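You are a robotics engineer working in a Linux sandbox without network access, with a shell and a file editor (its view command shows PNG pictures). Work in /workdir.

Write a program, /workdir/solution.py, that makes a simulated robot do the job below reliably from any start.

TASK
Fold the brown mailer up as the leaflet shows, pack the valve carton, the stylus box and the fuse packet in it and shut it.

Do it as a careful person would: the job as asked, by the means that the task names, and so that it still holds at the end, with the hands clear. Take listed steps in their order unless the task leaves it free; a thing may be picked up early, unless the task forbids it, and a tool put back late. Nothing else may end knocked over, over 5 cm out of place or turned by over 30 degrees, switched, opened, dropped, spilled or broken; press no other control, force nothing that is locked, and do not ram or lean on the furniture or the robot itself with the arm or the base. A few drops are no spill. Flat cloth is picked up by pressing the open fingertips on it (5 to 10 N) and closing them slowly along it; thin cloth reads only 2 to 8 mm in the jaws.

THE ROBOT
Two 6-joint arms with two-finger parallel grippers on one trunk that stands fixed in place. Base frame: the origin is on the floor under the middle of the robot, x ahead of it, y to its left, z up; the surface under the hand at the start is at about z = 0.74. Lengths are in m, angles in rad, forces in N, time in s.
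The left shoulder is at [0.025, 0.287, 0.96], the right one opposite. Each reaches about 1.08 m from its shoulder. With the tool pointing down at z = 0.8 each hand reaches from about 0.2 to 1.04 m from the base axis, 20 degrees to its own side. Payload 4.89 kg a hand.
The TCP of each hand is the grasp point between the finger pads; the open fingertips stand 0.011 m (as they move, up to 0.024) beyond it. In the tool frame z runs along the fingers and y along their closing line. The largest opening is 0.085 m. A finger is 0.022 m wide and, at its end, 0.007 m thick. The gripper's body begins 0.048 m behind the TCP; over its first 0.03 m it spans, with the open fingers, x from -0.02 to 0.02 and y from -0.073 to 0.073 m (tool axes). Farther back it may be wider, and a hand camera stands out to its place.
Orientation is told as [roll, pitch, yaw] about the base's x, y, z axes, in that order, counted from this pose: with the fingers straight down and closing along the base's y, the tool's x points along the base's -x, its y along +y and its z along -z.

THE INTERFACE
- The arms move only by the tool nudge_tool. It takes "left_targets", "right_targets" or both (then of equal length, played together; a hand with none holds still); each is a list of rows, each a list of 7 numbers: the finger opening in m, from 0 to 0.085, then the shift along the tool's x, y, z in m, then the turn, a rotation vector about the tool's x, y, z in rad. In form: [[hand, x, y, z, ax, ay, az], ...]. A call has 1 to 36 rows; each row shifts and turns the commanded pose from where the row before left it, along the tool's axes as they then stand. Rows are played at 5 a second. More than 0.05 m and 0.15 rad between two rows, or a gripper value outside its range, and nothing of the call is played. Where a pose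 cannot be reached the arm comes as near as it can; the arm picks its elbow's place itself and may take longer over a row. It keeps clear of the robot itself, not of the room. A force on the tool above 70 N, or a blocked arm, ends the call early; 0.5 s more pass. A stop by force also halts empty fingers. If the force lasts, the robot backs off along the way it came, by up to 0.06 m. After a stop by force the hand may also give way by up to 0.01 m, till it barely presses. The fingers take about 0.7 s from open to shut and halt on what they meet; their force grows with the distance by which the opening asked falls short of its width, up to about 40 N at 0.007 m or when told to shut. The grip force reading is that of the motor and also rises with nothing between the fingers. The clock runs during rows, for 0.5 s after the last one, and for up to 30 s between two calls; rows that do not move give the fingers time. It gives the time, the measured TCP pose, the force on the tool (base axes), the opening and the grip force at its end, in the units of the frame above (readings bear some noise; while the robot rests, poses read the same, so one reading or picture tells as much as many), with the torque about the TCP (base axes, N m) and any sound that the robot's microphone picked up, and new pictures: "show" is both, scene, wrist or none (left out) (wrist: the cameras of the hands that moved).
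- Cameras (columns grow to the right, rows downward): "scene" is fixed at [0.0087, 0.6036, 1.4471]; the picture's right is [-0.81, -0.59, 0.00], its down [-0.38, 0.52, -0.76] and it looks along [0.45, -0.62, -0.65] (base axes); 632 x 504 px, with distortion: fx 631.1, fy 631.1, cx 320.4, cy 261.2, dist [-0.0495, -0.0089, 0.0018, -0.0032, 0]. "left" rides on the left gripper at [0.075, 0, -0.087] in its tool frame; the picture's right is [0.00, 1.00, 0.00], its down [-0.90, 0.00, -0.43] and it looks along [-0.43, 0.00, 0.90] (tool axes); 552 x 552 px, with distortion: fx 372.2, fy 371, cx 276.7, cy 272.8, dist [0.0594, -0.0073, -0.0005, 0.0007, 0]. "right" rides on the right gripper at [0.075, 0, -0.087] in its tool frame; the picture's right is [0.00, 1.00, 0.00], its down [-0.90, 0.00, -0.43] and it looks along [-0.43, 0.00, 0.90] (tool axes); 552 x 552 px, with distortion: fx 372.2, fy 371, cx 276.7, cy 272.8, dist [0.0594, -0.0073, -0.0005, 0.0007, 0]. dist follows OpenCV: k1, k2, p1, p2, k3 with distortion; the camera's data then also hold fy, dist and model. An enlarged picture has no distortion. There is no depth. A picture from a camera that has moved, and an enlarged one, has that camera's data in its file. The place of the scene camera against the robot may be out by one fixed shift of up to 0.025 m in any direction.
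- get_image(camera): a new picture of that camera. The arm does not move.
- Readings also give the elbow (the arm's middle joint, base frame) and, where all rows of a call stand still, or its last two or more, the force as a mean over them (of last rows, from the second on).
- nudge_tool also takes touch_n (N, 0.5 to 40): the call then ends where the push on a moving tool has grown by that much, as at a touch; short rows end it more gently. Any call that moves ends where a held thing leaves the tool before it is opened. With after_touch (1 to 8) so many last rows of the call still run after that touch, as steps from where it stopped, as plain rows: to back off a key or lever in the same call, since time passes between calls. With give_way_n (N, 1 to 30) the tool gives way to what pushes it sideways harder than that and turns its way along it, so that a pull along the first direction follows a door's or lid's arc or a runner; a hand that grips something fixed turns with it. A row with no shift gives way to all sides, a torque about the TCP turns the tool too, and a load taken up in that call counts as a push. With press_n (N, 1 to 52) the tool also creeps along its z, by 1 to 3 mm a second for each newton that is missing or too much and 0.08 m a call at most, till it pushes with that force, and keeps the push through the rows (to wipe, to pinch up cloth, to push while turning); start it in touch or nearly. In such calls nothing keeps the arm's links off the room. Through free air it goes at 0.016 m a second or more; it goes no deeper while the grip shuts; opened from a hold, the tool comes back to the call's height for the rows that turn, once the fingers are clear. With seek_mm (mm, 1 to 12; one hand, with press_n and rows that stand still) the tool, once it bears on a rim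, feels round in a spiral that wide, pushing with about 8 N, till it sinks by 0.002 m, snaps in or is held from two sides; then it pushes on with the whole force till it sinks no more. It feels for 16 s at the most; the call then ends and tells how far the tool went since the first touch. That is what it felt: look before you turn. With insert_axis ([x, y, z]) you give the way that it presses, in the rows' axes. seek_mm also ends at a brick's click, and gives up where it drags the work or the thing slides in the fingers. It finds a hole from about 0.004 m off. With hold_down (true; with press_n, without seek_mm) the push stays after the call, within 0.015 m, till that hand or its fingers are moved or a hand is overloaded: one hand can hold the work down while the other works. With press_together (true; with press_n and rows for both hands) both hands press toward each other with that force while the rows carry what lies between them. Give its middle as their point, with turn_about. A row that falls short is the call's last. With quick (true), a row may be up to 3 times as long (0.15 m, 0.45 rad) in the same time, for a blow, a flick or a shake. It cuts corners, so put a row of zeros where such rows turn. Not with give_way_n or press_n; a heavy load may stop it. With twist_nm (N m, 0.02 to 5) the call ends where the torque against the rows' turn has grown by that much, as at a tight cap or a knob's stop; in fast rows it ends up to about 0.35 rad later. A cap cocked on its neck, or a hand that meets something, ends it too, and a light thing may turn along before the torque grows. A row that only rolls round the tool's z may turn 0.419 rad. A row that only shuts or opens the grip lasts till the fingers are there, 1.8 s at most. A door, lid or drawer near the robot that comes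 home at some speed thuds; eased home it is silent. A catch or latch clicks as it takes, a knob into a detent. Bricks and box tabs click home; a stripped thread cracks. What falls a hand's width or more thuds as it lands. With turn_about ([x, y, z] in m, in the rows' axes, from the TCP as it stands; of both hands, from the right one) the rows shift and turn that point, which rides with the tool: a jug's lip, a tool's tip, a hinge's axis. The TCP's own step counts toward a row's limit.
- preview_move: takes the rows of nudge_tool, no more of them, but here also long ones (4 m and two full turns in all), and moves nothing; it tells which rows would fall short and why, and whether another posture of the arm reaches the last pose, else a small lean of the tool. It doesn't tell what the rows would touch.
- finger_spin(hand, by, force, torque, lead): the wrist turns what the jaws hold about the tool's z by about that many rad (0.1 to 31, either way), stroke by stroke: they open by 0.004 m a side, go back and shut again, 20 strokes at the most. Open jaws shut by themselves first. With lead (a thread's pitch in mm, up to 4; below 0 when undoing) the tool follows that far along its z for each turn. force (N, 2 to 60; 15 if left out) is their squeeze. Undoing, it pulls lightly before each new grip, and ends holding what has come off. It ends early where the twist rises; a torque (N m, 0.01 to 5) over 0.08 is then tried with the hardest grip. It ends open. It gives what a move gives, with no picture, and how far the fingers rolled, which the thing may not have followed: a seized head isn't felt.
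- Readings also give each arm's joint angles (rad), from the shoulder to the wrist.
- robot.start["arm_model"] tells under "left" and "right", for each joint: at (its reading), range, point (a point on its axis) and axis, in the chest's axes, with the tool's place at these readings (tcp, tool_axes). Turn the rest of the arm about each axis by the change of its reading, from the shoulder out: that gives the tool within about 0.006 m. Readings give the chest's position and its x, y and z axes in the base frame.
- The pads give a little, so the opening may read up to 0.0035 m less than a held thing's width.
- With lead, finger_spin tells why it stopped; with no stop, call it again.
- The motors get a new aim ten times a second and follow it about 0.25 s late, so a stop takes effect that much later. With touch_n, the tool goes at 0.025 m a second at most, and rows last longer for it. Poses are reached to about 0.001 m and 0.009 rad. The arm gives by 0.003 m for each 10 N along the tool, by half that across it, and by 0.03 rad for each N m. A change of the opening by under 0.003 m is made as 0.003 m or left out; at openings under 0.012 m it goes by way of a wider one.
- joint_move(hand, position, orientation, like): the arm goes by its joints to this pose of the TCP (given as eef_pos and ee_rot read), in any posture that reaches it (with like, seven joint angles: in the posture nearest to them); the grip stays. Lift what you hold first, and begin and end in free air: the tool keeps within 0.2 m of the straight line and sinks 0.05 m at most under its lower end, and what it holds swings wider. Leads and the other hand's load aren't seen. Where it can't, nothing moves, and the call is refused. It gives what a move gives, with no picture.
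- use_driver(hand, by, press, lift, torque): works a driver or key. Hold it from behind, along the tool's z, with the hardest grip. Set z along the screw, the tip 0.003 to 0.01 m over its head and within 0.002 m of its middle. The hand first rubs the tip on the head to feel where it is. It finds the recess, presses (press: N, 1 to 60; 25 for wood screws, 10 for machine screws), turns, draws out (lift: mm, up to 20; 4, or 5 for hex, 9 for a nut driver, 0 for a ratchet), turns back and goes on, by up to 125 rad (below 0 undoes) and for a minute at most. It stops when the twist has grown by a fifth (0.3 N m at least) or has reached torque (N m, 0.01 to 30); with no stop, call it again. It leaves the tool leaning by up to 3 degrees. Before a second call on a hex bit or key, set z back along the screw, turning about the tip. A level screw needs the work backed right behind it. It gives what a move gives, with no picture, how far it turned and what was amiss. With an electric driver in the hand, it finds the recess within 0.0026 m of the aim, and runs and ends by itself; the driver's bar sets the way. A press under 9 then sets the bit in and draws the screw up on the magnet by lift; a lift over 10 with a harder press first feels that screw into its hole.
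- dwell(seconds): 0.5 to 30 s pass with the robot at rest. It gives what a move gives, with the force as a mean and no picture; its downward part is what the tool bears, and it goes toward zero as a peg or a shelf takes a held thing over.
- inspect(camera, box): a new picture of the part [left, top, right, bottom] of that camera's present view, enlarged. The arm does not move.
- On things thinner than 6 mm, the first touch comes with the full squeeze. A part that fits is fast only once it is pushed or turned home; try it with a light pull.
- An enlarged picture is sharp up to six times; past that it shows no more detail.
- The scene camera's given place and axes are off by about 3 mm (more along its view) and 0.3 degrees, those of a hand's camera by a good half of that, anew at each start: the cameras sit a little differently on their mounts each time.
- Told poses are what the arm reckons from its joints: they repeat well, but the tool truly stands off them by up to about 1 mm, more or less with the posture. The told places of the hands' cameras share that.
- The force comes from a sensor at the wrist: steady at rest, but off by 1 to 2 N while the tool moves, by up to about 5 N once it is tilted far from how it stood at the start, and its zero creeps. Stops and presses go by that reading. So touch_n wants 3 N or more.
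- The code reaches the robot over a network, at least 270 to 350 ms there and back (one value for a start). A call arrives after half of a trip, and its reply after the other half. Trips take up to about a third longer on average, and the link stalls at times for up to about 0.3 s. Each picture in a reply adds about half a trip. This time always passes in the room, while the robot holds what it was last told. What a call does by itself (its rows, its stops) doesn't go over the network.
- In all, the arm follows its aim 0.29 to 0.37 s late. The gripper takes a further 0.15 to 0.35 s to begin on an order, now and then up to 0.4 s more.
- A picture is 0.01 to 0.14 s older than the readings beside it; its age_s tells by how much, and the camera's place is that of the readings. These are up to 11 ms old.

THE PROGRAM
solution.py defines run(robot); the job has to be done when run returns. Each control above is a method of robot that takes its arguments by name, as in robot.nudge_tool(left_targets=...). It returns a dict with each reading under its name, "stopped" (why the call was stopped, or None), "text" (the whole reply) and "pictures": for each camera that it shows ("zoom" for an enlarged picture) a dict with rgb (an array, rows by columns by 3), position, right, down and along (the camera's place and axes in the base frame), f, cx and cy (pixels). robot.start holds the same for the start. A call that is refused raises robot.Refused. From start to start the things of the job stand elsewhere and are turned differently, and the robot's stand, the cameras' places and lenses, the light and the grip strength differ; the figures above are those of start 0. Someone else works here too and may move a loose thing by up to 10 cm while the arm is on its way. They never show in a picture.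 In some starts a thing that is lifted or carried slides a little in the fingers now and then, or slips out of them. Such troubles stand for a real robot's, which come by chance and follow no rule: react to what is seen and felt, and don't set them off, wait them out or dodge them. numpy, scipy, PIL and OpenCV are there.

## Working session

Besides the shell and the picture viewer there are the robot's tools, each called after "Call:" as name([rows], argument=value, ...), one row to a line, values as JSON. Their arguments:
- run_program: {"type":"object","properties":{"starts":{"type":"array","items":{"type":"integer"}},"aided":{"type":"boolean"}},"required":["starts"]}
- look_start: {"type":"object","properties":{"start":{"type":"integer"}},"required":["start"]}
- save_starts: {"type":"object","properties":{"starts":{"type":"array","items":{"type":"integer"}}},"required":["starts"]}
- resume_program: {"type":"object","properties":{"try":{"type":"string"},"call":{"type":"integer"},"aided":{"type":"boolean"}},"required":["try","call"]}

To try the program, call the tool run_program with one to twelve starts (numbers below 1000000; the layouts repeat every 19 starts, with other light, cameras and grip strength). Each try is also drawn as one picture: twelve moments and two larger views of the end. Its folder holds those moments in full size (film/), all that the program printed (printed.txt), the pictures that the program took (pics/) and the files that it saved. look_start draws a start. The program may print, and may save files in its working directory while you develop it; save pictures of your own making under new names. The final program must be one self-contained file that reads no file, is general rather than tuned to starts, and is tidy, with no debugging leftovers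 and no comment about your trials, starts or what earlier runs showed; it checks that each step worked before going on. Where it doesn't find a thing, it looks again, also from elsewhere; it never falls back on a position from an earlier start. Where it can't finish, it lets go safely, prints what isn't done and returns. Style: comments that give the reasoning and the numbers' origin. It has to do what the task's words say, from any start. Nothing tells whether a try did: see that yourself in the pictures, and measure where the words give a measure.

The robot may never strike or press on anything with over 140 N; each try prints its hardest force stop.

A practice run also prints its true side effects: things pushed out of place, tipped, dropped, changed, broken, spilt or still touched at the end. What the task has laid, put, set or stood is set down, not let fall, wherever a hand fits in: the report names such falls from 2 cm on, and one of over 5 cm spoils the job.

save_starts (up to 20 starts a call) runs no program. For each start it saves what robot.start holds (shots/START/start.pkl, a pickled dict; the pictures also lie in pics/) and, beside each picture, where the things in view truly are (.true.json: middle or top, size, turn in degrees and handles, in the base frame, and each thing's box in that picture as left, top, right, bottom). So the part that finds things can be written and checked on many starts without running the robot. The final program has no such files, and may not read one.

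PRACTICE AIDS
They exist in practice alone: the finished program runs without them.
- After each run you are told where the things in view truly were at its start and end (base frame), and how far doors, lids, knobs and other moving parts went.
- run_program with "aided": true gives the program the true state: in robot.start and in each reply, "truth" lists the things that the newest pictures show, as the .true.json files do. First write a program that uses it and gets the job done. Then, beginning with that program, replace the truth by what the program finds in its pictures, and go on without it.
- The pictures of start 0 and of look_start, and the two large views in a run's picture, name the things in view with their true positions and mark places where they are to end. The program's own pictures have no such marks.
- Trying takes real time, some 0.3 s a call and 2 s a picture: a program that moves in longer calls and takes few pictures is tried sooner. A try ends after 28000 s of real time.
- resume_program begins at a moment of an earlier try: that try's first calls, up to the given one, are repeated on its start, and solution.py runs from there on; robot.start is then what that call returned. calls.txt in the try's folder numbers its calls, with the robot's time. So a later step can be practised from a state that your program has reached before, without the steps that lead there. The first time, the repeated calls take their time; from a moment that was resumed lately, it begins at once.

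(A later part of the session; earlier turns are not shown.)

```bash
cd /workdir/dev; cat n_moves.py
```

```text
TIP = np.array([(x, y, 0.0) for x in (-11, 11) for y in (-7, 7)] + [(x, y, -6.0) for x in (-8, 8) for y in (-12, 12)])
FINGER = np.array([(0, 0, 0), (0, 7, 0), (0, 12, -6)], float)


def against(S, P, n, cam, lean):
    """Shut fingertips bearing on the plane through P with outward normal n."""
    R = attitude(cam + 180, lean)
    corners = TIP[:4 if abs(R[:, 0] @ n) > 0.95 else 8] @ R.T
    return S.tool(P - (corners @ n).min() * n, cam, lean)


def land(g, h, at, over, clear=27):
    """Feels down from this clear height to where at(0) would touch; gives how much higher it was met."""
    g.over(h, at(clear), over, at(clear))
    dz = g.touch(h, at(-5)) - 5.3
    if not -4.5 < dz < 5:
        raise Stuck(f'met a surface {dz:.0f} mm off its height')
    return dz


def holding(S, place, z):
    if place == 'flat floor':
        return S.tool([10, 0, T + z], 180, (-25, 0), 50, at=(11, 0, 0))
    if place == 'side panel':
        return S.tool([-172, 0, T + z], 180, (-15, 0), 50, at=(11, 0, 0))
    if place == 'floor corner':
        return S.tool([-55, 15, T + z], -90, (-35, -5), at=(0, 7, 0))
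    if place == 'floor':
        return against(S, np.array([-20, 1, T + z]), EZ, -132, (-10, -6))
    return S.tool([-89.5, -18, 60.5 + z], 180, (-15, 0), 36, at=(-3.5, 0, 0))


def drag(g, frames, corners):
    """Each hand stands in one of the corners between an ear and a side panel; the card goes where they go."""
    cam = -90 if abs(wrap(frames[0].yaw + wrap(frames[-1].yaw - frames[0].yaw) / 2 + 90)) < 90 else 90

    def at(h, F, z, play=3):
        return Frame(*F.pt([*np.multiply(corners[h], (138.3 + play, 64.5 + play)), 0])[:2], F.yaw + cam + 90).tool([0, 0, z])
    dz = {h: land(g, h, lambda z: at(h, frames[0], z, 9), 110) + 0.5 for h in HANDS}
    g.play({h: [at(h, frames[0], dz[h], 9)] + [at(h, F, dz[h]) for F in frames + frames[-1:]]
            + [at(h, frames[-1], z, 9) for z in (1, 10, 40, 80)] for h in HANDS})


def lift_lid(g, S, seen):
    h = S.near

    def at(t, out, dz=0):
        edge = on({'back wall': t, 'lid': min(10, t * 0.7)}, 'lid', 73, 222, -T / 2)
        return S.tool(edge + EX * out + EZ * dz, -90, (np.interp(t, [0, 12, 50], [3.5, 12, 25]), 0), 50, at=(0, -25, 0))
    t0 = max(0, (seen['back wall'] + 0.66 * seen['lid']) / 1.46)
    t0, dz = (0, land(g, h, lambda z: at(0, 7, z), 120)) if t0 < 1.5 else (t0, 0)
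    if t0:
        g.over(h, at(t0, 25), 150)
    g.go(h, at(t0, 6, dz), *[at(t0, -4.5, dz)] * 2, step=4)
    g.go(h, *[at(t, -4.5 - min(t, 25) * 0.08, dz) for t in (2, 5, 9, 14, 20, 27, 34, 41, 48, 55, 62, 70) if t > t0])
    g.go(h, at(60, -5), at(50, -4), at(42, -3), at(36, 0), at(32, 10), at(32, 80), step=20)


def swing_lid(g, S, seen):
    h = S.near

    def at(t, lid=8, out=0):
        lean = np.interp(t, [40, 80, 120], [25, 5, 0])
        point = on({'back wall': t, 'lid': lid}, 'lid', 96, 200, -T / 2)
        slope = np.array([0, *cs(max(t + lid, 90 - lean))])
        return S.tool(point - 20 * slope + EY * out, 0, (0, lean), 50, at=(0, -25, 0))
    t0 = seen['back wall'] + 0.6 * seen['lid'] - 4
    g.over(h, at(t0, 0, 20).moved(S.M @ [70, 0, 20]), 200, at(t0, 0, 20), at(t0, 0))
    g.go(h, *map(at, np.arange(t0, 139, 7)[1:]), at(139), at(139))
    g.go(h, *map(at, np.arange(132, 55, -8)), at(58).moved(S.M @ [70, 0, 0]))


def back_push(S, t, out=0):
    a = {'back wall': t}
    lean = (np.interp(t, [120, 160], [48, 35]), np.interp(t, [50, 80, 110], [38, 18, 0]))
    return against(S, on(a, 'back wall', 58, 98, -T / 2 - out), facing(a, 'back wall'), -90, lean)


def bend_back(g, S, seen, peak, dwell):
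    h, aside = S.near, S.M @ [110, 0, 20]
    at = lambda t, out=0: back_push(S, t, out)
    t0 = min(seen['back wall'] - 6, 72)
    g.over(h, at(t0, 10).moved(aside), 170)
    g.go(h, at(t0, 10), step=25)
    g.go(h, *map(at, np.arange(t0, peak, 7)), at(peak), at(peak))
    g.wait(dwell)
    g.go(h, *map(at, np.arange(peak, t0, -6)), at(t0, 5), at(t0, 5).moved(aside))


def prise_front(g, S, seen):
    h = S.near

    def at(t, out, dz, preload=0):
        edge = on({'front wall': t}, 'front wall', -22, -109.7, -T / 2)
        c, s = cs(t)
        return against(S, edge + [0, preload * c - out, dz - preload * s], -EY, -90, (0, 0))
    g.go(h, S.tool([110, -120, 150]))
    t0 = seen['front wall'] * (seen['front wall'] > 3)
    dz = land(g, h, lambda z: at(0, 7, z), 80)
    g.go(h, at(t0, 6, dz), *[at(t0, 0, dz, 5)] * 2, step=4)
    g.go(h, *[at(t, 0, dz, 5 + t / 30) for t in np.linspace(t0, 55, 9)[1:]])
    g.go(h, at(55, 10, dz + 10), at(55, 40, dz + 5), step=10)
    g.go(h, S.tool([110, -120, 110]))


def front_push(S, t, x, out=0):
    a, lean = {'front wall': t}, (15, -np.interp(t, [30, 80, 120], [15, 8, 5]))
    if t < 90 + lean[1]:
        R = attitude(90, lean)
        P, n = on(a, 'front wall', x, -109.7, -T / 2) + R[:, 2] * np.interp(t, [15, 30], [8, 14]), R[:, 0]
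    else:
        P, n = on(a, 'front wall', x, -97.7, -T / 2), facing(a, 'front wall')
    return against(S, P - EY * out, n, -90, lean)


def bend_front(g, S, seen, peak, dwell, x):
    h = S.near
    at = lambda t, out=0: front_push(S, t, x, out)
    t0 = np.clip(seen['front wall'] - 4, 20, 70)
    g.go(h, S.tool([110, -120, 150]))
    g.over(h, at(t0, 20), 90, at(t0))
    g.go(h, *map(at, np.arange(t0, peak, 6)), at(peak), at(peak))
    g.wait(dwell)
    g.go(h, *map(at, np.arange(peak, 70, -7)), at(70, 20), at(70, 20).moved(EZ * 50), S.tool([110, -120, 110]))


def fold_ear(g, S, end, tilt, dwell):
    h, name, ky = S.near, f'right {end} ear', 1 if end == 'back' else -1
    cam, lean_x, lean_y = {'back': ([0, -30, -60, -60, -90, -90], [38, 35, 30, 30, 20, 20], [15, 10, 0, -5, -12, -15]),
                           'front': ([-90, -75, -60, -60, -90, -90], [40, 35, 30, 30, 35, 30], [-15, -12, 0, 0, 0, 5])}[end]

    def at(t):
        a = {end + ' wall': tilt, name: t}
        f = lambda values: np.interp(t, [0, 25, 50, 90, 110, 166], values)
        return against(S, on(a, name, 119, ky * 66.5, -T / 2), facing(a, name), f(cam), (f(lean_x), f(lean_y)))
    g.over(h, at(-50).moved(S.M @ [40, 0, 10]), 170, at(-50).moved(S.M @ [20, 0, 3]), at(-50))
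    g.go(h, *map(at, np.linspace(-50, 163, 21)[1:]), at(163))
    g.wait(dwell)
    g.go(h, *map(at, np.linspace(163, 75, 9)[1:]), at(75).moved(S.M @ [35, 0, 0]))


def lift_side(g, S, seen):
    h = S.near
    at = lambda x, z, lean=0, up=0: S.tool([x, 0, z], 0, (lean, 0), at=(-11, 0, -up))
    dz = land(g, h, lambda z: at(219, z), 100)
    g.go(h, at(218, dz), *[at(209, dz)] * 2, step=4)
    g.go(h, *[at(209 - z * z / 155, z + dz) for z in (4, 9, 15, 22, 28, 33, 33)])
    g.go(h, *[at(209 - z * z / 155 + out, z + dz) for z, out in ((27, 0), (21, 0.5), (15, 1), (11, 2), (8, 4), (6, 8))], at(220, 3), at(220, dz))

    def arc(t, r, lean):
        c, s = cs(t)
        return at(88.2 + r * c, r * s + dz, lean, 10)
    g.go(h, *[arc(*p) for p in ((4.8, 122, 0), (4.8, 120.5, 0), (8, 120, 3), (12, 120, 12), (16, 119.5, 22), (21, 119, 32), (28, 118, 40),
                                (35, 116, 45), (42, 114, 45), (50, 112, 45), (60, 112, 45), (70, 112, 45), (80, 112, 45), (80, 112, 45))])
    g.go(h, *[arc(t, 112, 45) for t in (70, 60, 50, 40, 30)], arc(28, 150, 45), step=20)


def roll_side(g, S, seen):
    h = S.near

    def at(outer, top, inner, s, lean, outside=None):
        a = {'right outer wall': outer, 'right wall top': top, 'right inner wall': inner}
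        profile = FINGER @ attitude(90, (lean, 0)).T
        P = on(a, 'right inner wall', 153.2 + s, 0, -T / 2) - profile[np.argmin(profile @ facing(a, 'right inner wall'))]
        w = 60 if outside is None else (outside - P[0]) / cs(lean)[0]
        return S.tool(P, -90, (lean, -8), w, at=(0, w / 2, 0))
    g.over(h, at(30, 0, 0, 46, 20).moved(S.M @ [50, 0, 0]), 150, at(35, 0, 0, 46, 20))
    g.go(h, *[at(*p) for p in ((50, 3, 3, 46, 20), (70, 5, 5, 46, 15), (90, 7, 6, 48, 10), (92, 15, 12, 50, 10), (92, 35, 13, 50, 10))], step=8)
    for p in ((92, 60, 13, 50, 10), (91, 80, 13, 46, 10), (90, 96, 14, 42, 10), (90, 98, 30, 42, 8, 91), (90, 98, 45, 42, 5, 91),
              (90, 95, 62, 42, 3, 91), (90, 86, 82, 42, 0, 90.5), (90, 82, 94, 42, 0, 90), (90, 86, 96, 42, 0, 89.5)):
        g.go(h, at(*p), at(*p), step=8)
    pinch = lambda z, w: S.tool([85, 0, z], -90, (0, -8), w)
    for z in (17, 14):
        g.go(h, *[pinch(z, 7)] * 3, step=8)
    g.go(h, *[pinch(14, 30)] * 3, pinch(120, 30))


def seat(g, S):
    at = lambda z: S.tool([85, -5, z])
    g.over(S.near, at(72), 110, at(72))
    height = 54 + g.touch(S.near, at(54), 22)
    g.go(S.near, at(70), at(110))
    return height


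def fold_flap(g, S, seen):
    h = S.near

    def at(t, w, out=0):
        a = {'back wall': seen['back wall'], 'lid': seen['lid'], 'tuck flap': t}
        return S.tool(on(a, 'tuck flap', 47 + out, 245.2), 90 + sum(a.values()), (90, 0)).moved(w=w)
    t0 = seen['tuck flap']
    g.over(h, at(t0, 60, 60), 180)
    g.go(h, *[at(t0, 60)] * 2, step=20)
    g.go(h, *[at(t0, 0)] * 6)
    g.go(h, *[at(t, 0) for t in np.r_[np.arange(t0, 105, 6), 105, 105]])
    g.go(h, *[at(t, 0) for t in np.linspace(105, 60, 7)])
    g.go(h, *[at(60, 30)] * 4, at(60, 30, 60))


def fold_wing(g, S, dwell):
    h = S.near

    def at(t):
        f = lambda values: np.interp(t, [0, 30, 90, 130, 170], values)
        a = {'back wall': f([87, 90, 88, 84, 81]), 'lid': f([0, 8, 0, -3, -6]), 'right lid wing': t}
        return against(S, on(a, 'right lid wing', 113, 157.7, -T / 2), facing(a, 'right lid wing'),
                       f([180, 180, 165, 145, 130]), (f([55, 55, 55, 50, 42]), f([5, 0, -18, -38, -50])))
    g.over(h, at(-30).moved(S.M @ [50, 0, 20]), 170, at(-30).moved(S.M @ [25, 0, 5]), at(-30))
    g.go(h, *map(at, np.linspace(-30, 165, 25)[1:]), at(165))
    g.wait(dwell)
    g.go(h, *map(at, np.linspace(165, 75, 10)[1:]), at(75).moved(S.M @ [45, 0, 10]))


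def tuck_flap(g, S, seen):
    h = S.near

    def at(lid, flap, s, out=0):
        a = {'back wall': 88, 'lid': lid, 'tuck flap': flap}
        lean = (12, -np.interp(lid + flap, [70, 170], [0, 32]))
        corners = TIP[:4] @ attitude(90, lean).T
        return S.tool(on(a, 'tuck flap', 15, 209.2 + s, -T / 2 - out) - corners[np.argmin(corners @ facing(a, 'tuck flap'))], -90, lean)
    g.over(h, at(0, 50, 44, 12), 240)
    g.go(h, *[at(*p) for p in ((0, 53, 44), (5, 65, 44), (10, 76, 44), (15, 82, 36), (30, 88, 35), (30, 88, 35))], step=8)
    for p in ((45, 92, 33), (50, 104, 32), (55, 110, 32), (62, 108, 32), (68, 104, 30)):
        g.go(h, at(*p), at(*p), step=8)
    g.go(h, at(68, 104, 30, 25), at(68, 104, 30, 25).moved(EZ * 70), step=8)


def press_lid(g, S, seen):
    h = S.near
    at = lambda lid, out=0: S.tool(on({'back wall': 88, 'lid': lid}, 'lid', 0, 194.7, -T / 2 - out), -90, (12, 0), at=(11, 0, 0))
    t0 = seen['lid'] + seen['back wall'] - 92
    g.over(h, at(t0, 15), 160)
    g.go(h, *map(at, np.r_[np.arange(t0, 92, 4), 92, 92, 95, 95]), step=5)
    g.go(h, at(85), at(85).moved(EZ * 60), step=8)
```

```bash
cd /workdir/dev; cat n_job.py
```

```text
BASE = Frame(0, 0, -90)
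SIDE = {1: 'right', -1: 'left'}
HUB = (0, 40)
TRIES = 3


def sweep(name, low, high, step=12, **others):
    return [{name: a, **others} for a in range(low, high + 1, step)]


def side_wall(k):
    return [f'{SIDE[k]} {part}' for part in ('outer wall', 'wall top', 'inner wall')]


class Job:
    def __init__(self, robot):
        self.g = Rig(robot)
        self.error = {h: np.zeros(6) for h in HANDS}
        self.shape, self.slack, self.items, self.holder = None, {}, {}, None

    # ---- looking

    def snap(self, poses):
        g, paths = self.g, {}
        for h, pose in poses.items():
            a = g.raised(g.cmd[h], min(130, pose.tips[2] - TABLE))
            paths[h] = g.path(h, [a, pose.moved(w=a.w)] + [pose] * (2 + 3 * (a.w < 80)))
        g.play(paths, show='wrist')
        for h in poses:
            g.trail[h] = [g.cmd[h]]
        return [View(g.last['pictures'][h], h).mount(self.error[h]) for h in poses]

    def rest(self, h):
        g = self.g
        a = g.raised(g.cmd[h], 130)
        g.go(h, a, BASE.side(1 if h == 'right' else -1).tool([300, 440, 300], w=a.w))

    def fit(self, views, guesses):
        starts = [Shape(self.shape.F, {**self.shape.angles, **guess}) for guess in guesses or [{}]]
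        best = max((refine(views, s, self.slack) for s in starts), key=lambda s: s.score)
        if not best.sound:
            F = max((refine(views, search(views, s, 130, 30 if len(views) < 3 else 180), self.slack) for s in starts[::3]), key=lambda s: s.score).F
            best = max([best] + [refine(views, Shape(F, s.angles), self.slack) for s in starts], key=lambda s: s.score)
        for name in [n for n in CREASES if self.slack.get(n, 0) > 5]:
            if not best.sound:
                others = [Shape(best.F, {**best.angles, name: best[name] + d}) for d in (-30, -15, 15, 30)]
                best = max([best] + [refine(views, s, self.slack) for s in others], key=lambda s: s.score)
        return best

    def look(self, k, guesses=()):
        S, self.views = Frame(*self.shape.F.o[:2], -90, k), []
        for name in {name for guess in guesses for name in guess}:
            carried = CARRIES[list(PANELS).index(name)]
            self.slack.update({n: 12 for n, c in zip(PANELS, carried) if c})
        for point, lean, away in (((30, 10, 50), (22, 0), 320), ((40, 30, 50), (38, 8), 360), ((90, 0, 50), (12, 0), 420)):
            self.views += self.snap({S.near: S.gaze(point, -90, lean, away)})
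            shape = self.fit(self.views, guesses)
            if shape.sound:
                self.shape = shape
                return shape.F.side(k)
        raise Failed('the mailer cannot be made out')

    def survey(self, names):
        """High views of the whole table, and more of them while something is missing."""
        self.g.play({h: self.g.path(h, [self.g.raised(self.g.cmd[h], 380)]) for h in HANDS})
        views = []
        for batch in (((200, 700), (230, 400)), ((380, 560), (150, 540)), ((330, 800), (400, 420), (150, 340))):
            for x, y in batch:
                views += self.snap({SIDE[k]: BASE.side(k).gaze([x, y, 0], away=380) for k in SIDE})
            if not self.shape:
                blank = refine(views, search(views, Shape(Frame(480, 0, 0), {}), 240, 180), {})
                self.shape = blank if blank.sound else None
            if self.shape:
                found = {name: spot_item(views, name, self.shape) for name in names}
                if all(found.values()):
                    self.items.update(found)
                    return views
        raise Failed('not found: ' + (', '.join(n for n in names if not found[n]) if self.shape else 'the mailer'))

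    def calibrate(self):
        for k, h in SIDE.items():
            self.rest(SIDE[-k])
            S, views = Frame(*self.shape.F.pt([*HUB, 0])[:2], -90, k), []
            for point, cam, lean, away in (((0, 0, 0), 180, (0, 0), 300), ((110, 0, 0), 180, (0, 0), 110), ((110, -40, 0), -90, (0, 0), 110),
                                           ((110, 0, 0), 0, (0, 0), 110), ((0, 0, 0), 0, (10, 0), 300), ((30, -30, 50), -90, (22, 0), 320)):
                views += self.snap({h: S.gaze(point, cam, lean, away)})
            shape = refine(views, self.fit(views, ()), {}, error=np.array([2, 2, 2, 0.2, 0.2, 0.2]))
            if shape.sound:
                self.shape, self.error[h] = shape, shape.error

    # ---- the items

    def pick(self, name, lean):
        g = self.g
        for _ in range(2 * TRIES):
            item = self.items[name]
            k = 1 if item.at[1] < self.shape.F.o[1] else -1
            h = SIDE[k]
            self.rest(SIDE[-k])
            g.go(h, g.raised(g.cmd[h], 260))
            for away in (170, 330):
                item = spot_item(self.snap({h: Frame(*item.at, -90).gaze([0, 10, 0], away=away)}), name, self.shape)
                if item:
                    break
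                item = self.items[name]
            else:
                self.survey([name])
                continue
            at = lambda z, w: item.frame().tool([0, 0, z], -90, (0, lean), w)
            self.items[name] = item
            width = item.size[1]
            g.go(h, at(110, 85), *[at(item.size[2] + 30, 85)] * 3, show='wrist')
            again = spot_item([View(g.last['pictures'][h], h).mount(self.error[h])], name, self.shape)
            if not again or np.linalg.norm(again.at - item.at) > 12 or abs(wrap(again.yaw - item.yaw, 180)) > 15:
                self.items[name] = again or item
                continue
            self.items[name] = item = again
            g.go(h, *[at(item.size[2] + 12, width + 26)] * 2)
            if g.touch(h, at(5, width + 26), 8) < 3:
                g.go(h, *[at(5, width - 8)] * 6)
                if abs(g.width(h) - width + 1.5) < 4:
                    return h, item
            g.go(h, *[g.cmd[h].moved(w=width + 26)] * 4)
        raise Failed(f'the {name} cannot be picked up')

    def carry(self, h, width, *poses):
        self.g.go(h, *poses, step=30, carrying=True)
        if abs(self.g.width(h) - width + 1.5) > 5:
            raise Stuck('the grip is lost')

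    def release(self, h, width):
        g = self.g
        a = g.pose(h).moved(w=width)
        g.go(h, *[a] * 5)
        g.go(h, a.moved(EZ * 30), step=10)

    def park(self, name, free, hub):
        g = self.g
        for _ in range(TRIES):
            h, item = self.pick(name, 0)
            ok = (free > 65) & (GRID[..., 1] * (1 if h == 'left' else -1) > 385) & (np.abs(GRID[..., 0] - 560) < 170)
            for other in self.items.values():
                ok &= (other is item) | (np.linalg.norm(GRID[..., :2] - other.at, axis=-1) > 115)
            width = item.size[1]
            goal = Item(*min(GRID[ok][:, :2], key=lambda p: np.linalg.norm(p - item.at), default=item.at), 0, item.size)
            at = lambda thing, z: thing.frame().tool([0, 0, 5 + z], w=width - 8)
            try:
                self.carry(h, width, at(item, 30), at(goal, 30), at(goal, 14))
                g.touch(h, at(goal, -1.5), 8, carrying=True)
            except Stuck:
                self.items[name] = Item(*g.pose(h).tips[:2], 0, item.size)
                self.release(h, width + 20)
                continue
            self.release(h, width + 20)
            self.items[name] = goal
            return
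        raise Failed(f'the {name} cannot be put aside')

    def pack(self, name, x, push):
        g = self.g
        for attempt in range(TRIES + 1):
            F = self.shape.F
            h, item = self.pick(name, -6)
            width, out = item.size[1], 150 if h == 'right' else -150
            at = lambda F, x, y, z: F.tool([x, y, 5 + z], -90, (0, -6), width - 8)
            try:
                self.carry(h, width, at(item.frame(), 0, 0, 30), at(F, 1.5 * out, 4, 30), at(F, out, -4, 30))
                self.carry(h, width, at(F, out, -4, 72), at(F, x, 4, 72), at(F, x, 4, 72))
                left = g.touch(h, at(F, x, 4, T - 1.5), 8, carrying=True)
                if left > (8 if attempt < TRIES else 28):
                    self.carry(h, width, at(F, x, 4, 72), at(F, 1.7 * out, -4, 72), at(F, 1.7 * out, -4, 25))
                    g.touch(h, at(F, 1.7 * out, -4, -1.5), 8, carrying=True)
            except Stuck:
                pass
            self.items[name] = Item(*g.pose(h).tips[:2], 0, item.size)
            self.release(h, width + 6)
            if self.stow(name, h, width, push):
                return
        raise Failed(f'the {name} is not packed')

    def stow(self, name, h, width, push):
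        """Whether the item lies in the mailer. It is pushed toward its side wall to leave room for the fingers."""
        g, k = self.g, 1 if h == 'right' else -1
        for attempt in range(TRIES):
            F = self.look(k).side(1)
            where = spot_packed(self.views[-1], name, F)
            if where is None:
                self.rest(h)
                F = self.look(-k).side(1)
                where = spot_packed(self.views[-1], name, F)
                self.rest(SIDE[-k])
            if where is None or not push or push * where[0] > 58 - width / 2 or attempt == TRIES - 1:
                return where is not None
            at = lambda x, z: F.tool([x, np.clip(where[1], -5, 8), T + z], -90, (0, -6))
            start = np.clip(where[0] - push * (width / 2 + 22), -45, 45)
            g.go(h, g.cmd[h].moved(w=0))
            g.over(h, at(start, 32), 110, at(start, 32))
            if g.touch(h, at(start, 5), 6) < 3:
                g.touch(h, at(push * (54 - width), 5), 8)
                g.go(h, at(push * (46 - width), 5))

    # ---- folding

    def slide(self, hub):
        """Slides the mailer till its hub is there and its lid points away from the robot."""
        for _ in range(2 * TRIES):
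            F = self.shape.F
            here, turn = F.pt([*HUB, 0])[:2], wrap(-90 - F.yaw)
            if abs(turn) < 4 and np.linalg.norm(here - hub) < 12:
                return
            strokes = []
            for left in ((-1, 1), (1, -1), (1, 1), (-1, -1)):
                askew = wrap(F.yaw + np.degrees(np.arctan2(67 * left[1], 141 * left[0])) - 90)
                if abs(askew) < 70:
                    part = np.clip(turn, -60 - askew, 60 - askew) if abs(turn) > 30 else turn
                    strokes.append((part, {'left': left, 'right': (-left[0], -left[1])}))
            turn, corners = max(strokes, key=lambda s: abs(s[0]) - 0.1 * s[0] * np.prod(s[1]['left']))
            if self.shape['back wall'] > 20:
                corners = {'left': (-1, -1), 'right': (1, -1)}
            corner = (hub[0], here[1]) if hub[0] < here[0] else (here[0], hub[1])
            way = np.array([(*here, F.yaw), (*corner, F.yaw), (*hub, F.yaw), (*hub, F.yaw + turn)])
            way = np.vstack([np.linspace(a, b, 2 + int(np.linalg.norm((b - a) * [1, 1, 2.6]) / 10)) for a, b in zip(way, way[1:])])
            frames = [Frame(*(p[:2] - rot(EZ, p[2])[:2, :2] @ HUB), p[2]) for p in way]
            try:
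                drag(self.g, frames, corners)
                self.shape.F = frames[-1]
            except Stuck:
                for h in HANDS:
                    self.g.let_go(h)
            self.rest('left')
            self.look(1)
        raise Failed('the mailer cannot be slid into place')

    def free_holder(self):
        if self.holder:
            self.g.let_go(self.holder)
            self.g.go(self.holder, self.g.raised(self.g.cmd[self.holder], 130))
            self.holder = None

    def held(self, k, place):
        """The far hand holds the mailer down, and the near one has seen that it is still where it was."""
        if self.holder == SIDE[k]:
            self.rest(SIDE[-k])
        self.free_holder()
        g, clear = self.g, 25 if place == 'rim' else 68
        for _ in range(TRIES):
            S = self.look(k)
            self.holder = S.far
            try:
                g.over(S.far, holding(S, place, clear + 10), 110)
                S = self.look(k)
                land(g, S.far, lambda z: holding(S, place, z), 0, clear)
                g.press(S.far, 35, hold_down=True)
                if np.linalg.norm(self.look(k).o - S.o) < 6:
                    return
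            except Stuck:
                pass
            self.free_holder()
            self.rest(S.far)
        raise Failed('the mailer cannot be held down')

    def step(self, k, what, move, guesses, done):
        """Repeats the move, with a look after each go, till the mailer's shape shows that it worked."""
        for attempt in range(TRIES):
            if done(self.shape):
                return
            S = self.shape.F.side(k)
            try:
                move(S, attempt)
            except Stuck:
                self.g.back_out(S.near)
            self.look(k, guesses)
        if not done(self.shape):
            raise Failed(what)

    def raise_back(self):
        g, wall = self.g, 'back wall'
        self.held(1, 'flat floor')
        self.step(1, 'the lid is not lifted', lambda S, n: lift_lid(g, S, self.shape), sweep(wall, 0, 48, 8), lambda s: s[wall] > 22)
        self.held(1, 'side panel')
        self.step(1, 'the back wall is not raised', lambda S, n: swing_lid(g, S, self.shape), sweep(wall, 30, 94, 8), lambda s: s[wall] > 60)
        self.step(1, 'the back wall does not stay up', lambda S, n: bend_back(g, S, self.shape, 157 + 2 * n, 60),
                  sweep(wall, 66, 98, 8), lambda s: s[wall] > 84)

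    def raise_front(self):
        g, wall = self.g, 'front wall'
        self.held(1, 'floor corner')
        self.step(1, 'the front wall is not lifted', lambda S, n: prise_front(g, S, self.shape), sweep(wall, 0, 48), lambda s: s[wall] > 19)
        self.step(1, 'the front wall does not stay up', lambda S, n: bend_front(g, S, self.shape, 154 + 2 * n, 60, -22),
                  sweep(wall, 24, 108), lambda s: s[wall] > 83)

    def fold_ears(self, k):
        for end in ('back', 'front'):
            ear = f'{SIDE[k]} {end} ear'
            self.step(k, f'the {ear} is not folded in', lambda S, n: fold_ear(self.g, S, end, self.shape[end + ' wall'] - 2, 2 + 10 * n),
                      sweep(ear, -15, 120, 15), lambda s: s[ear] > 72)

    def fold_side(self, k):
        g, (outer, top, inner) = self.g, side_wall(k)
        self.step(k, 'the back wall does not stay up', lambda S, n: bend_back(g, S, self.shape, 96 + 2 * n, 10 * n), (), lambda s: s['back wall'] > 82)
        self.step(k, 'the front wall does not stay up', lambda S, n: bend_front(g, S, self.shape, 96 + 2 * n, 10 * n, 53), (), lambda s: s['front wall'] > 82)
        self.step(k, f'the {SIDE[k]} side is not lifted', lambda S, n: lift_side(g, S, self.shape), sweep(outer, 0, 48), lambda s: s[outer] > 30)

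        def roll(S, n):
            roll_side(g, S, self.shape)
            seat(g, S)
        self.step(k, f'the {SIDE[k]} side is not rolled in', roll,
                  [dict(zip(side_wall(k), a)) for a in ((90, 88, 92), (40, 0, 0), (45, 50, 50), (45, 20, 70), (70, 60, 70), (90, 60, 110))],
                  lambda s: s[outer] > 82 and s[top] + s[inner] > 165)
        self.shape.angles.update({outer: 90, top: 88, inner: 92})
        self.slack.update({name: 1.5 for name in side_wall(k) + [f'{SIDE[k]} back ear', f'{SIDE[k]} front ear']})

    def shut(self):
        g = self.g
        self.held(1, 'rim')
        self.step(1, 'the tuck flap is not folded', lambda S, n: fold_flap(g, S, self.shape), sweep('tuck flap', 0, 84), lambda s: s['tuck flap'] > 42)
        for k in SIDE:
            wing = SIDE[k] + ' lid wing'
            if k < 0:
                self.held(k, 'rim')
            self.step(k, f'the {wing} is not folded', lambda S, n: fold_wing(g, S, 10 * n), sweep(wing, -15, 120, 15), lambda s: s[wing] > 80)
        lids = [{'lid': a, 'tuck flap': b} for a, b in ((0, 55), (20, 60), (35, 62), (50, 62), (56, 100), (66, 100), (78, 96), (92, 90))]
        self.step(-1, 'the flap is not tucked in', lambda S, n: tuck_flap(g, S, self.shape), lids, lambda s: s['lid'] > 52 and s['tuck flap'] > 85)
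        self.step(-1, 'the lid is not shut', lambda S, n: press_lid(g, S, self.shape), lids, lambda s: s['lid'] + s['back wall'] > 174)

    def prepare(self):
        views = self.survey(SIZES)
        free, leaflet = map_room(views, self.shape, self.items.values())
        room = [x for x in range(370, 541, 5) if np.all(np.hypot(leaflet[:, 0] - x, leaflet[:, 1]) > 250)]
        hub = np.array([max(room, default=370), 0])
        self.calibrate()
        beyond = max(hub[0], self.shape.F.pt([*HUB, 0])[0]) + 285
        for name, item in sorted(self.items.items(), key=lambda i: -abs(i[1].at[1])):
            if abs(item.at[1]) < 375 and item.at[0] < beyond:
                self.park(name, free, hub)
        self.rest('left')
        self.look(1)
        self.slide(hub)

    def move_out(self):
        self.free_holder()
        if self.shape.F.o[0] < 450:
            self.slide(np.array([505, 0]))

    def ears(self):
        self.fold_ears(1)
        self.held(-1, 'floor')
        self.fold_ears(-1)

    def sides(self):
        self.fold_side(-1)
        self.held(1, 'floor')
        self.fold_side(1)
        self.free_holder()

    def fill(self):
        for name, x, push in (('valve carton', -27, -1), ('stylus box', 22, 1), ('fuse packet', -6, 0)):
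            self.pack(name, x, push)

    def clear(self):
        self.free_holder()
        for h in HANDS:
            self.rest(h)


STAGES = ('prepare', 'raise_back', 'move_out', 'raise_front', 'ears', 'sides', 'fill', 'shut')


def run(robot):
    job = Job(robot)
    try:
        for stage in STAGES:
            getattr(job, stage)()
    except (Failed, Stuck) as why:
        print('Not done:', why)
    job.clear()
```

```bash
cd /workdir/dev; cat n_see.py n_things.py
```

```text
class View:
    """A hand camera's picture without its distortion."""

    def __init__(self, pic, hand):
        self.hand = hand
        self.K = np.array([[pic['f'], 0, pic['cx']], [0, pic['fy'], pic['cy']], [0, 0, 1]])
        self.told = np.array(pic['position']) * 1000, np.array([pic['right'], pic['down'], pic['along']])
        self.rgb = cv2.GaussianBlur(cv2.undistort(np.float32(pic['rgb']), self.K, np.array(pic['dist'])), (0, 0), 0.7)
        r, g, b = np.moveaxis(self.rgb + 2, -1, 0)
        warm = np.log(r / g) + 0.3 * np.clip((r - 215) / 35, 0, 1)
        card = np.clip((warm - 0.05) / 0.08, 0, 1) * np.clip((np.log(r / b) - 0.1) / 0.08, 0, 1) * np.clip((r - 28) / 8, 0, 1)
        table = np.clip((0.1 - warm) / 0.06, 0, 1) * np.clip((np.log(g / b) - 0.04) / 0.06, 0, 1) * np.clip((g - 28) / 8, 0, 1)
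        self.kind = np.dstack([card, table]).astype(np.float32)
        self.mount(np.zeros(6))

    def mount(self, error):
        eye, axes = self.told
        self.eye, self.axes = eye + error[:3] @ axes, rot(error[3:], 1).T @ axes
        return self

    def project(self, P):
        q = (P - self.eye) @ self.axes.T @ self.K.T
        return q[..., :2] / np.maximum(q[..., 2:], 1)

    def ground(self, px, z=TABLE):
        ray = np.concatenate([px, np.ones_like(px[..., :1])], -1) @ np.linalg.inv(self.K).T @ self.axes
        return self.eye + ray * (z - self.eye[2]) / np.minimum(ray[..., 2:], -0.05)


def sample(image, px):
    return cv2.remap(image, np.float32(px), None, cv2.INTER_LINEAR)


def outline_points():
    """Points every 5 mm round each panel, and each panel's bounding planes."""
    points, planes = [], []
    for i, (_, _, _, outline) in enumerate(PANELS.values()):
        V = np.c_[outline, np.zeros(len(outline))]
        planes.append([(*EZ, T / 2), (*-EZ, T / 2)])
        for a, b in zip(V, np.roll(V, -1, 0)):
            out = unit(np.cross(b - a, EZ))
            out *= np.sign(out @ (a - V.mean(0)))
            planes[-1].append((*out, out @ a))
            n = round(np.linalg.norm(b - a) / 5)
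            points += [(i, *(a + (b - a) * (j + 0.5) / n), *out) for j in range(n)]
    points = np.array(points)
    return points[:, 0].astype(int), points[:, 1:4], points[:, 4:], [np.array(p) for p in planes]


PANEL_OF, EDGE_AT, EDGE_OUT, PLANES = outline_points()
CARRIES = np.eye(len(PANELS), dtype=bool)
for i_, name_ in enumerate(CREASES, 1):
    CARRIES[:, i_] |= CARRIES[:, list(PANELS).index(PANELS[name_][0])]


def edges(view, F, angles):
    """The card's edges that this view should show."""
    parts = [(F.M @ R, F.pt(t)) for R, t in placed(angles).values()]
    R, t = (np.array(v)[PANEL_OF] for v in zip(*parts))
    P, out = np.einsum('nij,nj->ni', R, EDGE_AT) + t, np.einsum('nij,nj->ni', R, EDGE_OUT)
    face = R[:, :, 2] * np.sign(dot(R[:, :, 2], view.eye - P))[:, None]
    P = P + face * T / 2
    ray = P - view.eye
    across = unit(np.cross(np.cross(out, face), ray))
    across *= np.sign(dot(across, out))[:, None]
    length = np.linalg.norm(ray, axis=1)
    beside = unit(ray + across * length[:, None] * 0.008)
    hit = np.full(len(P), np.inf)
    for i, ((Ri, ti), planes) in enumerate(zip(parts, PLANES)):
        rate = beside @ Ri @ planes[:, :3].T + 1e-12
        at = (planes[:, 3] - planes[:, :3] @ ((view.eye - ti) @ Ri)) / rate
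        enter, leave = np.where(rate < 0, at, 0).max(1), np.where(rate > 0, at, np.inf).min(1)
        hit = np.where((enter < leave) & (PANEL_OF != i), np.minimum(hit, enter), hit)
    px = view.project(P)
    keep = (hit > length + 10) & (np.abs(px - 275.5) < 268).all(1)
    step = view.project(P + across) - px
    along = unit(view.project(P + np.cross(out, face)) - px)
    normal = along[:, ::-1] * [1, -1]
    normal *= np.sign(dot(normal, step))[:, None]
    gain = across * dot(normal, step)[:, None]
    return P[keep], px[keep], normal[keep], gain[keep], np.isinf(hit)[keep], PANEL_OF[keep], parts


def match(view, px, normal, skyline, span):
    """How far (px) along its normal each edge is really seen, whether it is, and whether it could be."""
    u = np.arange(-span - 3, span + 4.0)
    at = px[:, None] + normal[:, None] * u[:, None]
    rgb, kind = sample(view.rgb, at), sample(view.kind, at)
    contrast = np.abs(rgb[:, 2:] - rgb[:, :-2]).sum(-1) / np.sqrt(rgb[:, 1:-1].sum(-1) + 30)
    beyond = np.where(skyline[:, None], kind[:, 6:, 1], kind[:, 6:, 0])
    peak = contrast[:, 2:-2]
    crest = (peak >= contrast[:, 1:-3]) & (peak >= contrast[:, 3:-1])
    score = crest * np.minimum(peak, 5) * kind[:, :-6, 0] * beyond * (1 - 0.5 * (u[3:-3] / span) ** 2)
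    j, n = score.argmax(1), np.arange(len(px))
    a, b, c = (contrast[n, j + d] for d in (1, 2, 3))
    shift = u[j + 3] + np.clip(0.5 * (c - a) / np.maximum(2 * b - a - c, 1e-6), -0.5, 0.5)
    clear = np.minimum(kind[:, span].sum(1), kind[:, span + 6].sum(1)) > 0.6
    return shift, score[n, j] > np.where(skyline, 0.5, 1.0), clear


class Shape:
    """Where the mailer lies and how far each crease is folded."""

    def __init__(self, F, angles):
        self.F, self.angles = F, {name: angles.get(name, 0.0) for name in CREASES}

    def __getitem__(self, name):
        return self.angles[name]


def refine(views, guess, slack, spans=(12, 12, 8, 5, 3, 3, 2), error=None):
    """Gauss-Newton on the edges. slack: how far (deg) each crease may be from the guess."""
    start = np.r_[guess.F.o[:2], guess.F.yaw, [guess[n] for n in CREASES], np.zeros(6)]
    sigma = np.r_[20, 20, 10, [slack.get(n, 0.3) for n in CREASES], np.full(6, 1e-4) if error is None else error]
    s = start.copy()
    for span in spans:
        shape = Shape(Frame(*s[:3]), dict(zip(CREASES, s[3:])))
        H, b = np.diag(sigma ** -2), (start - s) / sigma ** 2
        shape.found, shape.missed = np.zeros((2, len(PANELS)))
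        for view in views:
            if error is not None:
                view.mount(s[-6:])
            P, px, normal, gain, skyline, panel, parts = edges(view, shape.F, shape.angles)
            if not len(P):
                continue
            shift, found, clear = match(view, px, normal, skyline, span)
            turn = lambda axis, point: np.radians(dot(gain, np.cross(axis, P - point)))
            J = [gain[:, 0], gain[:, 1], turn(EZ, shape.F.o)]
            for i, name in enumerate(CREASES, 1):
                (R, t), (_, point, axis, _) = parts[i], PANELS[name]
                J.append(turn(R @ axis, R @ [*point, 0] + t) * CARRIES[i, panel])
            J = np.array(J + [-gain @ a for a in view.axes] + [-turn(a, view.eye) for a in view.axes])
            weight = found * np.where(skyline, 1, 0.3) / (1 + (shift / (0.35 * span)) ** 2)
            H, b = H + J * weight @ J.T, b + J @ (weight * shift)
            np.add.at(shape.found, panel, found)
            np.add.at(shape.missed, panel, clear & ~found)
        s += np.linalg.solve(H, b)
    shape.F, shape.angles, shape.error = Frame(*s[:3]), dict(zip(CREASES, s[3:])), s[-6:]
    shape.score = shape.found.sum() - shape.missed.sum()
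    shape.sound = shape.found.sum() > max(70, 2.5 * shape.missed.sum())
    return shape


def search(views, guess, span, turn):
    """The shift (up to span) and turn of this shape that best puts card inside its outline and table outside."""
    steps = np.arange(-span, span + 1, 10)
    shifts = np.stack(np.meshgrid(steps, steps, 0), -1).reshape(-1, 1, 3)
    best = (-np.inf, guess.F)
    for yaw in guess.F.yaw + np.arange(-turn, turn + 1, 5):
        F, total = Frame(*guess.F.o[:2], yaw), np.zeros(len(shifts))
        for view in views:
            P, _, _, gain, skyline, _, _ = edges(view, F, guess.angles)
            P, out = P[skyline][::3], 9 * unit(gain[skyline][::3])
            if len(P):
                inside, outside = (sample(view.kind, view.project(P + d + shifts)) for d in (-out, out))
                total += (inside[..., 0] * outside[..., 1]).sum(1)
        best = max(best, (total.max(), Frame(*(F.o + shifts[total.argmax(), 0])[:2], yaw)), key=lambda c: c[0])
    return Shape(best[1], guess.angles)


SIZES = {'valve carton': (72, 24, 24), 'stylus box': (52, 36, 18), 'fuse packet': (46, 38, 17)}
CUBE = np.array([(x, y, z) for x in (-0.5, 0.5) for y in (-0.5, 0.5) for z in (0, 1)])
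COMPASS = np.array(cs(np.arange(0, 360, 15)))


class Item:
    def __init__(self, x, y, yaw, size):
        self.at, self.yaw, self.size = np.array([x, y]), wrap(yaw, 180), size

    def frame(self):
        """Its long side lies along this frame's Y, as it will in the mailer."""
        return Frame(*self.at, self.yaw - 90)


def tint(view, name):
    r, g, b = np.log(np.moveaxis(view.rgb + 4, -1, 0))
    if name == 'stylus box':
        return (b - g > 0.04) & (b - r > 0.15)
    if name == 'fuse packet':
        return (r - g > 0.25) & (r - g > 2 * (g - b))
    return (g - b - 1.2 * (r - g) > 0.38) & (r - g > -0.02)


def cover(view, shape):
    """The pixels that the mailer covers."""
    mask = np.zeros(view.rgb.shape[:2], np.uint8)
    for name, (R, t) in placed(shape.angles).items():
        corners = np.array([(x, y, z) for x, y in PANELS[name][3] for z in (-T, T)]) @ R.T + t
        cv2.fillConvexPoly(mask, cv2.convexHull(np.int32(view.project(shape.F.pt(corners)).round())), 1)
    return cv2.dilate(mask, np.ones((7, 7))) > 0


def spot_item(views, name, shape):
    """The box of this size and colour that best explains a patch lying on the table, or None."""
    a, b, c = SIZES[name]
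    best, least = None, 2.2
    for view in views:
        seed = tint(view, name)
        mask = (seed | (view.kind[..., 0] > 0.5)) & ~cover(view, shape) if name == 'valve carton' else seed
        mask = cv2.morphologyEx(np.uint8(mask), cv2.MORPH_CLOSE, np.ones((3, 3)))
        mask = cv2.morphologyEx(mask, cv2.MORPH_OPEN, np.ones((3, 3)))
        _, labels, stats, middles = cv2.connectedComponentsWithStats(mask)
        for i in np.flatnonzero(stats[1:, 4] > 200) + 1:
            patch, middle = labels == i, view.ground(middles[i], TABLE + c / 2)
            scale = (middle - view.eye) @ view.axes[2] / view.K[0, 0]
            if not 0.5 * b * c < stats[i, 4] * scale ** 2 < 3 * a * b or seed[patch].mean() < 0.1:
                continue
            ring = cv2.dilate(np.uint8(patch), np.ones((13, 13))) > cv2.dilate(np.uint8(patch), np.ones((7, 7)))
            if view.kind[ring, 1].mean() < 0.35:
                continue
            extent = (np.argwhere(patch)[:, ::-1] @ COMPASS).max(0)
            for size, doubt in (((a, b, c), 0), ((a, c, b), 0.6), ((b, c, a), 0.6)):
                def misfit(s):
                    gap = (view.project(Frame(*s).pt(CUBE * size)) @ COMPASS).max(0) - extent
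                    return (gap - np.clip(gap.mean(), -1.5, 1.5)) * scale
                for yaw in (0, 60, 120):
                    fit = least_squares(misfit, [*middle[:2], yaw], diff_step=1e-4, max_nfev=30)
                    error = np.sqrt(np.mean(fit.fun ** 2)) + doubt
                    if error < least:
                        best, least = Item(*fit.x, size), error
    if best: best.error = least
    return best


GRID = np.stack(np.meshgrid(np.arange(100, 1100, 5), np.arange(-700, 700, 5), TABLE, indexing='ij'), -1)[:, :, 0]


def map_room(views, blank, items):
    """How far each grid point is from anything but bare table, the blank and the items; and the leaflet's points."""
    green, paper = np.zeros((2, *GRID.shape[:2]), bool)
    for view in views:
        r, g, b = np.moveaxis(sample(view.rgb, view.project(GRID)), -1, 0)
        known = sample(np.uint8(cover(view, blank)), view.project(GRID)) > 0
        green |= known | (g > r) & (g > 1.1 * b) & (r < 230) & (g > 35)
        paper |= (r >= g) & (r > 130)
    for item in items:
        green |= np.linalg.norm(GRID[..., :2] - item.at, axis=-1) < 55
    paper = cv2.morphologyEx(np.uint8(paper & ~green), cv2.MORPH_CLOSE, np.ones((3, 3)))
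    paper = cv2.morphologyEx(paper, cv2.MORPH_OPEN, np.ones((5, 5)))
    ahead = (GRID[..., 0] > blank.F.o[0] + 100) & (np.abs(GRID[..., 1]) < 420)
    _, labels, stats, _ = cv2.connectedComponentsWithStats(paper * np.uint8(ahead))
    leaflet = np.isin(labels, np.flatnonzero(stats[1:, 4] > 400) + 1)
    green = cv2.morphologyEx(np.uint8(green), cv2.MORPH_CLOSE, np.ones((5, 5))) & ~leaflet
    return 5 * cv2.distanceTransform(np.pad(green, 1), cv2.DIST_L2, 5)[1:-1, 1:-1], GRID[leaflet]


def spot_packed(view, name, F):
    """The middle (mailer frame) of this item's colour within the walls, or None."""
    q = F.inv(view.ground(np.argwhere(tint(view, name))[:, ::-1].astype(float), TABLE + T + 0.8 * SIZES[name][2]))
    q = q[(np.abs(q[:, 0]) < 78) & (np.abs(q[:, 1]) < 50)]
    return np.median(q[:, :2], axis=0) if len(q) > 250 else None
```

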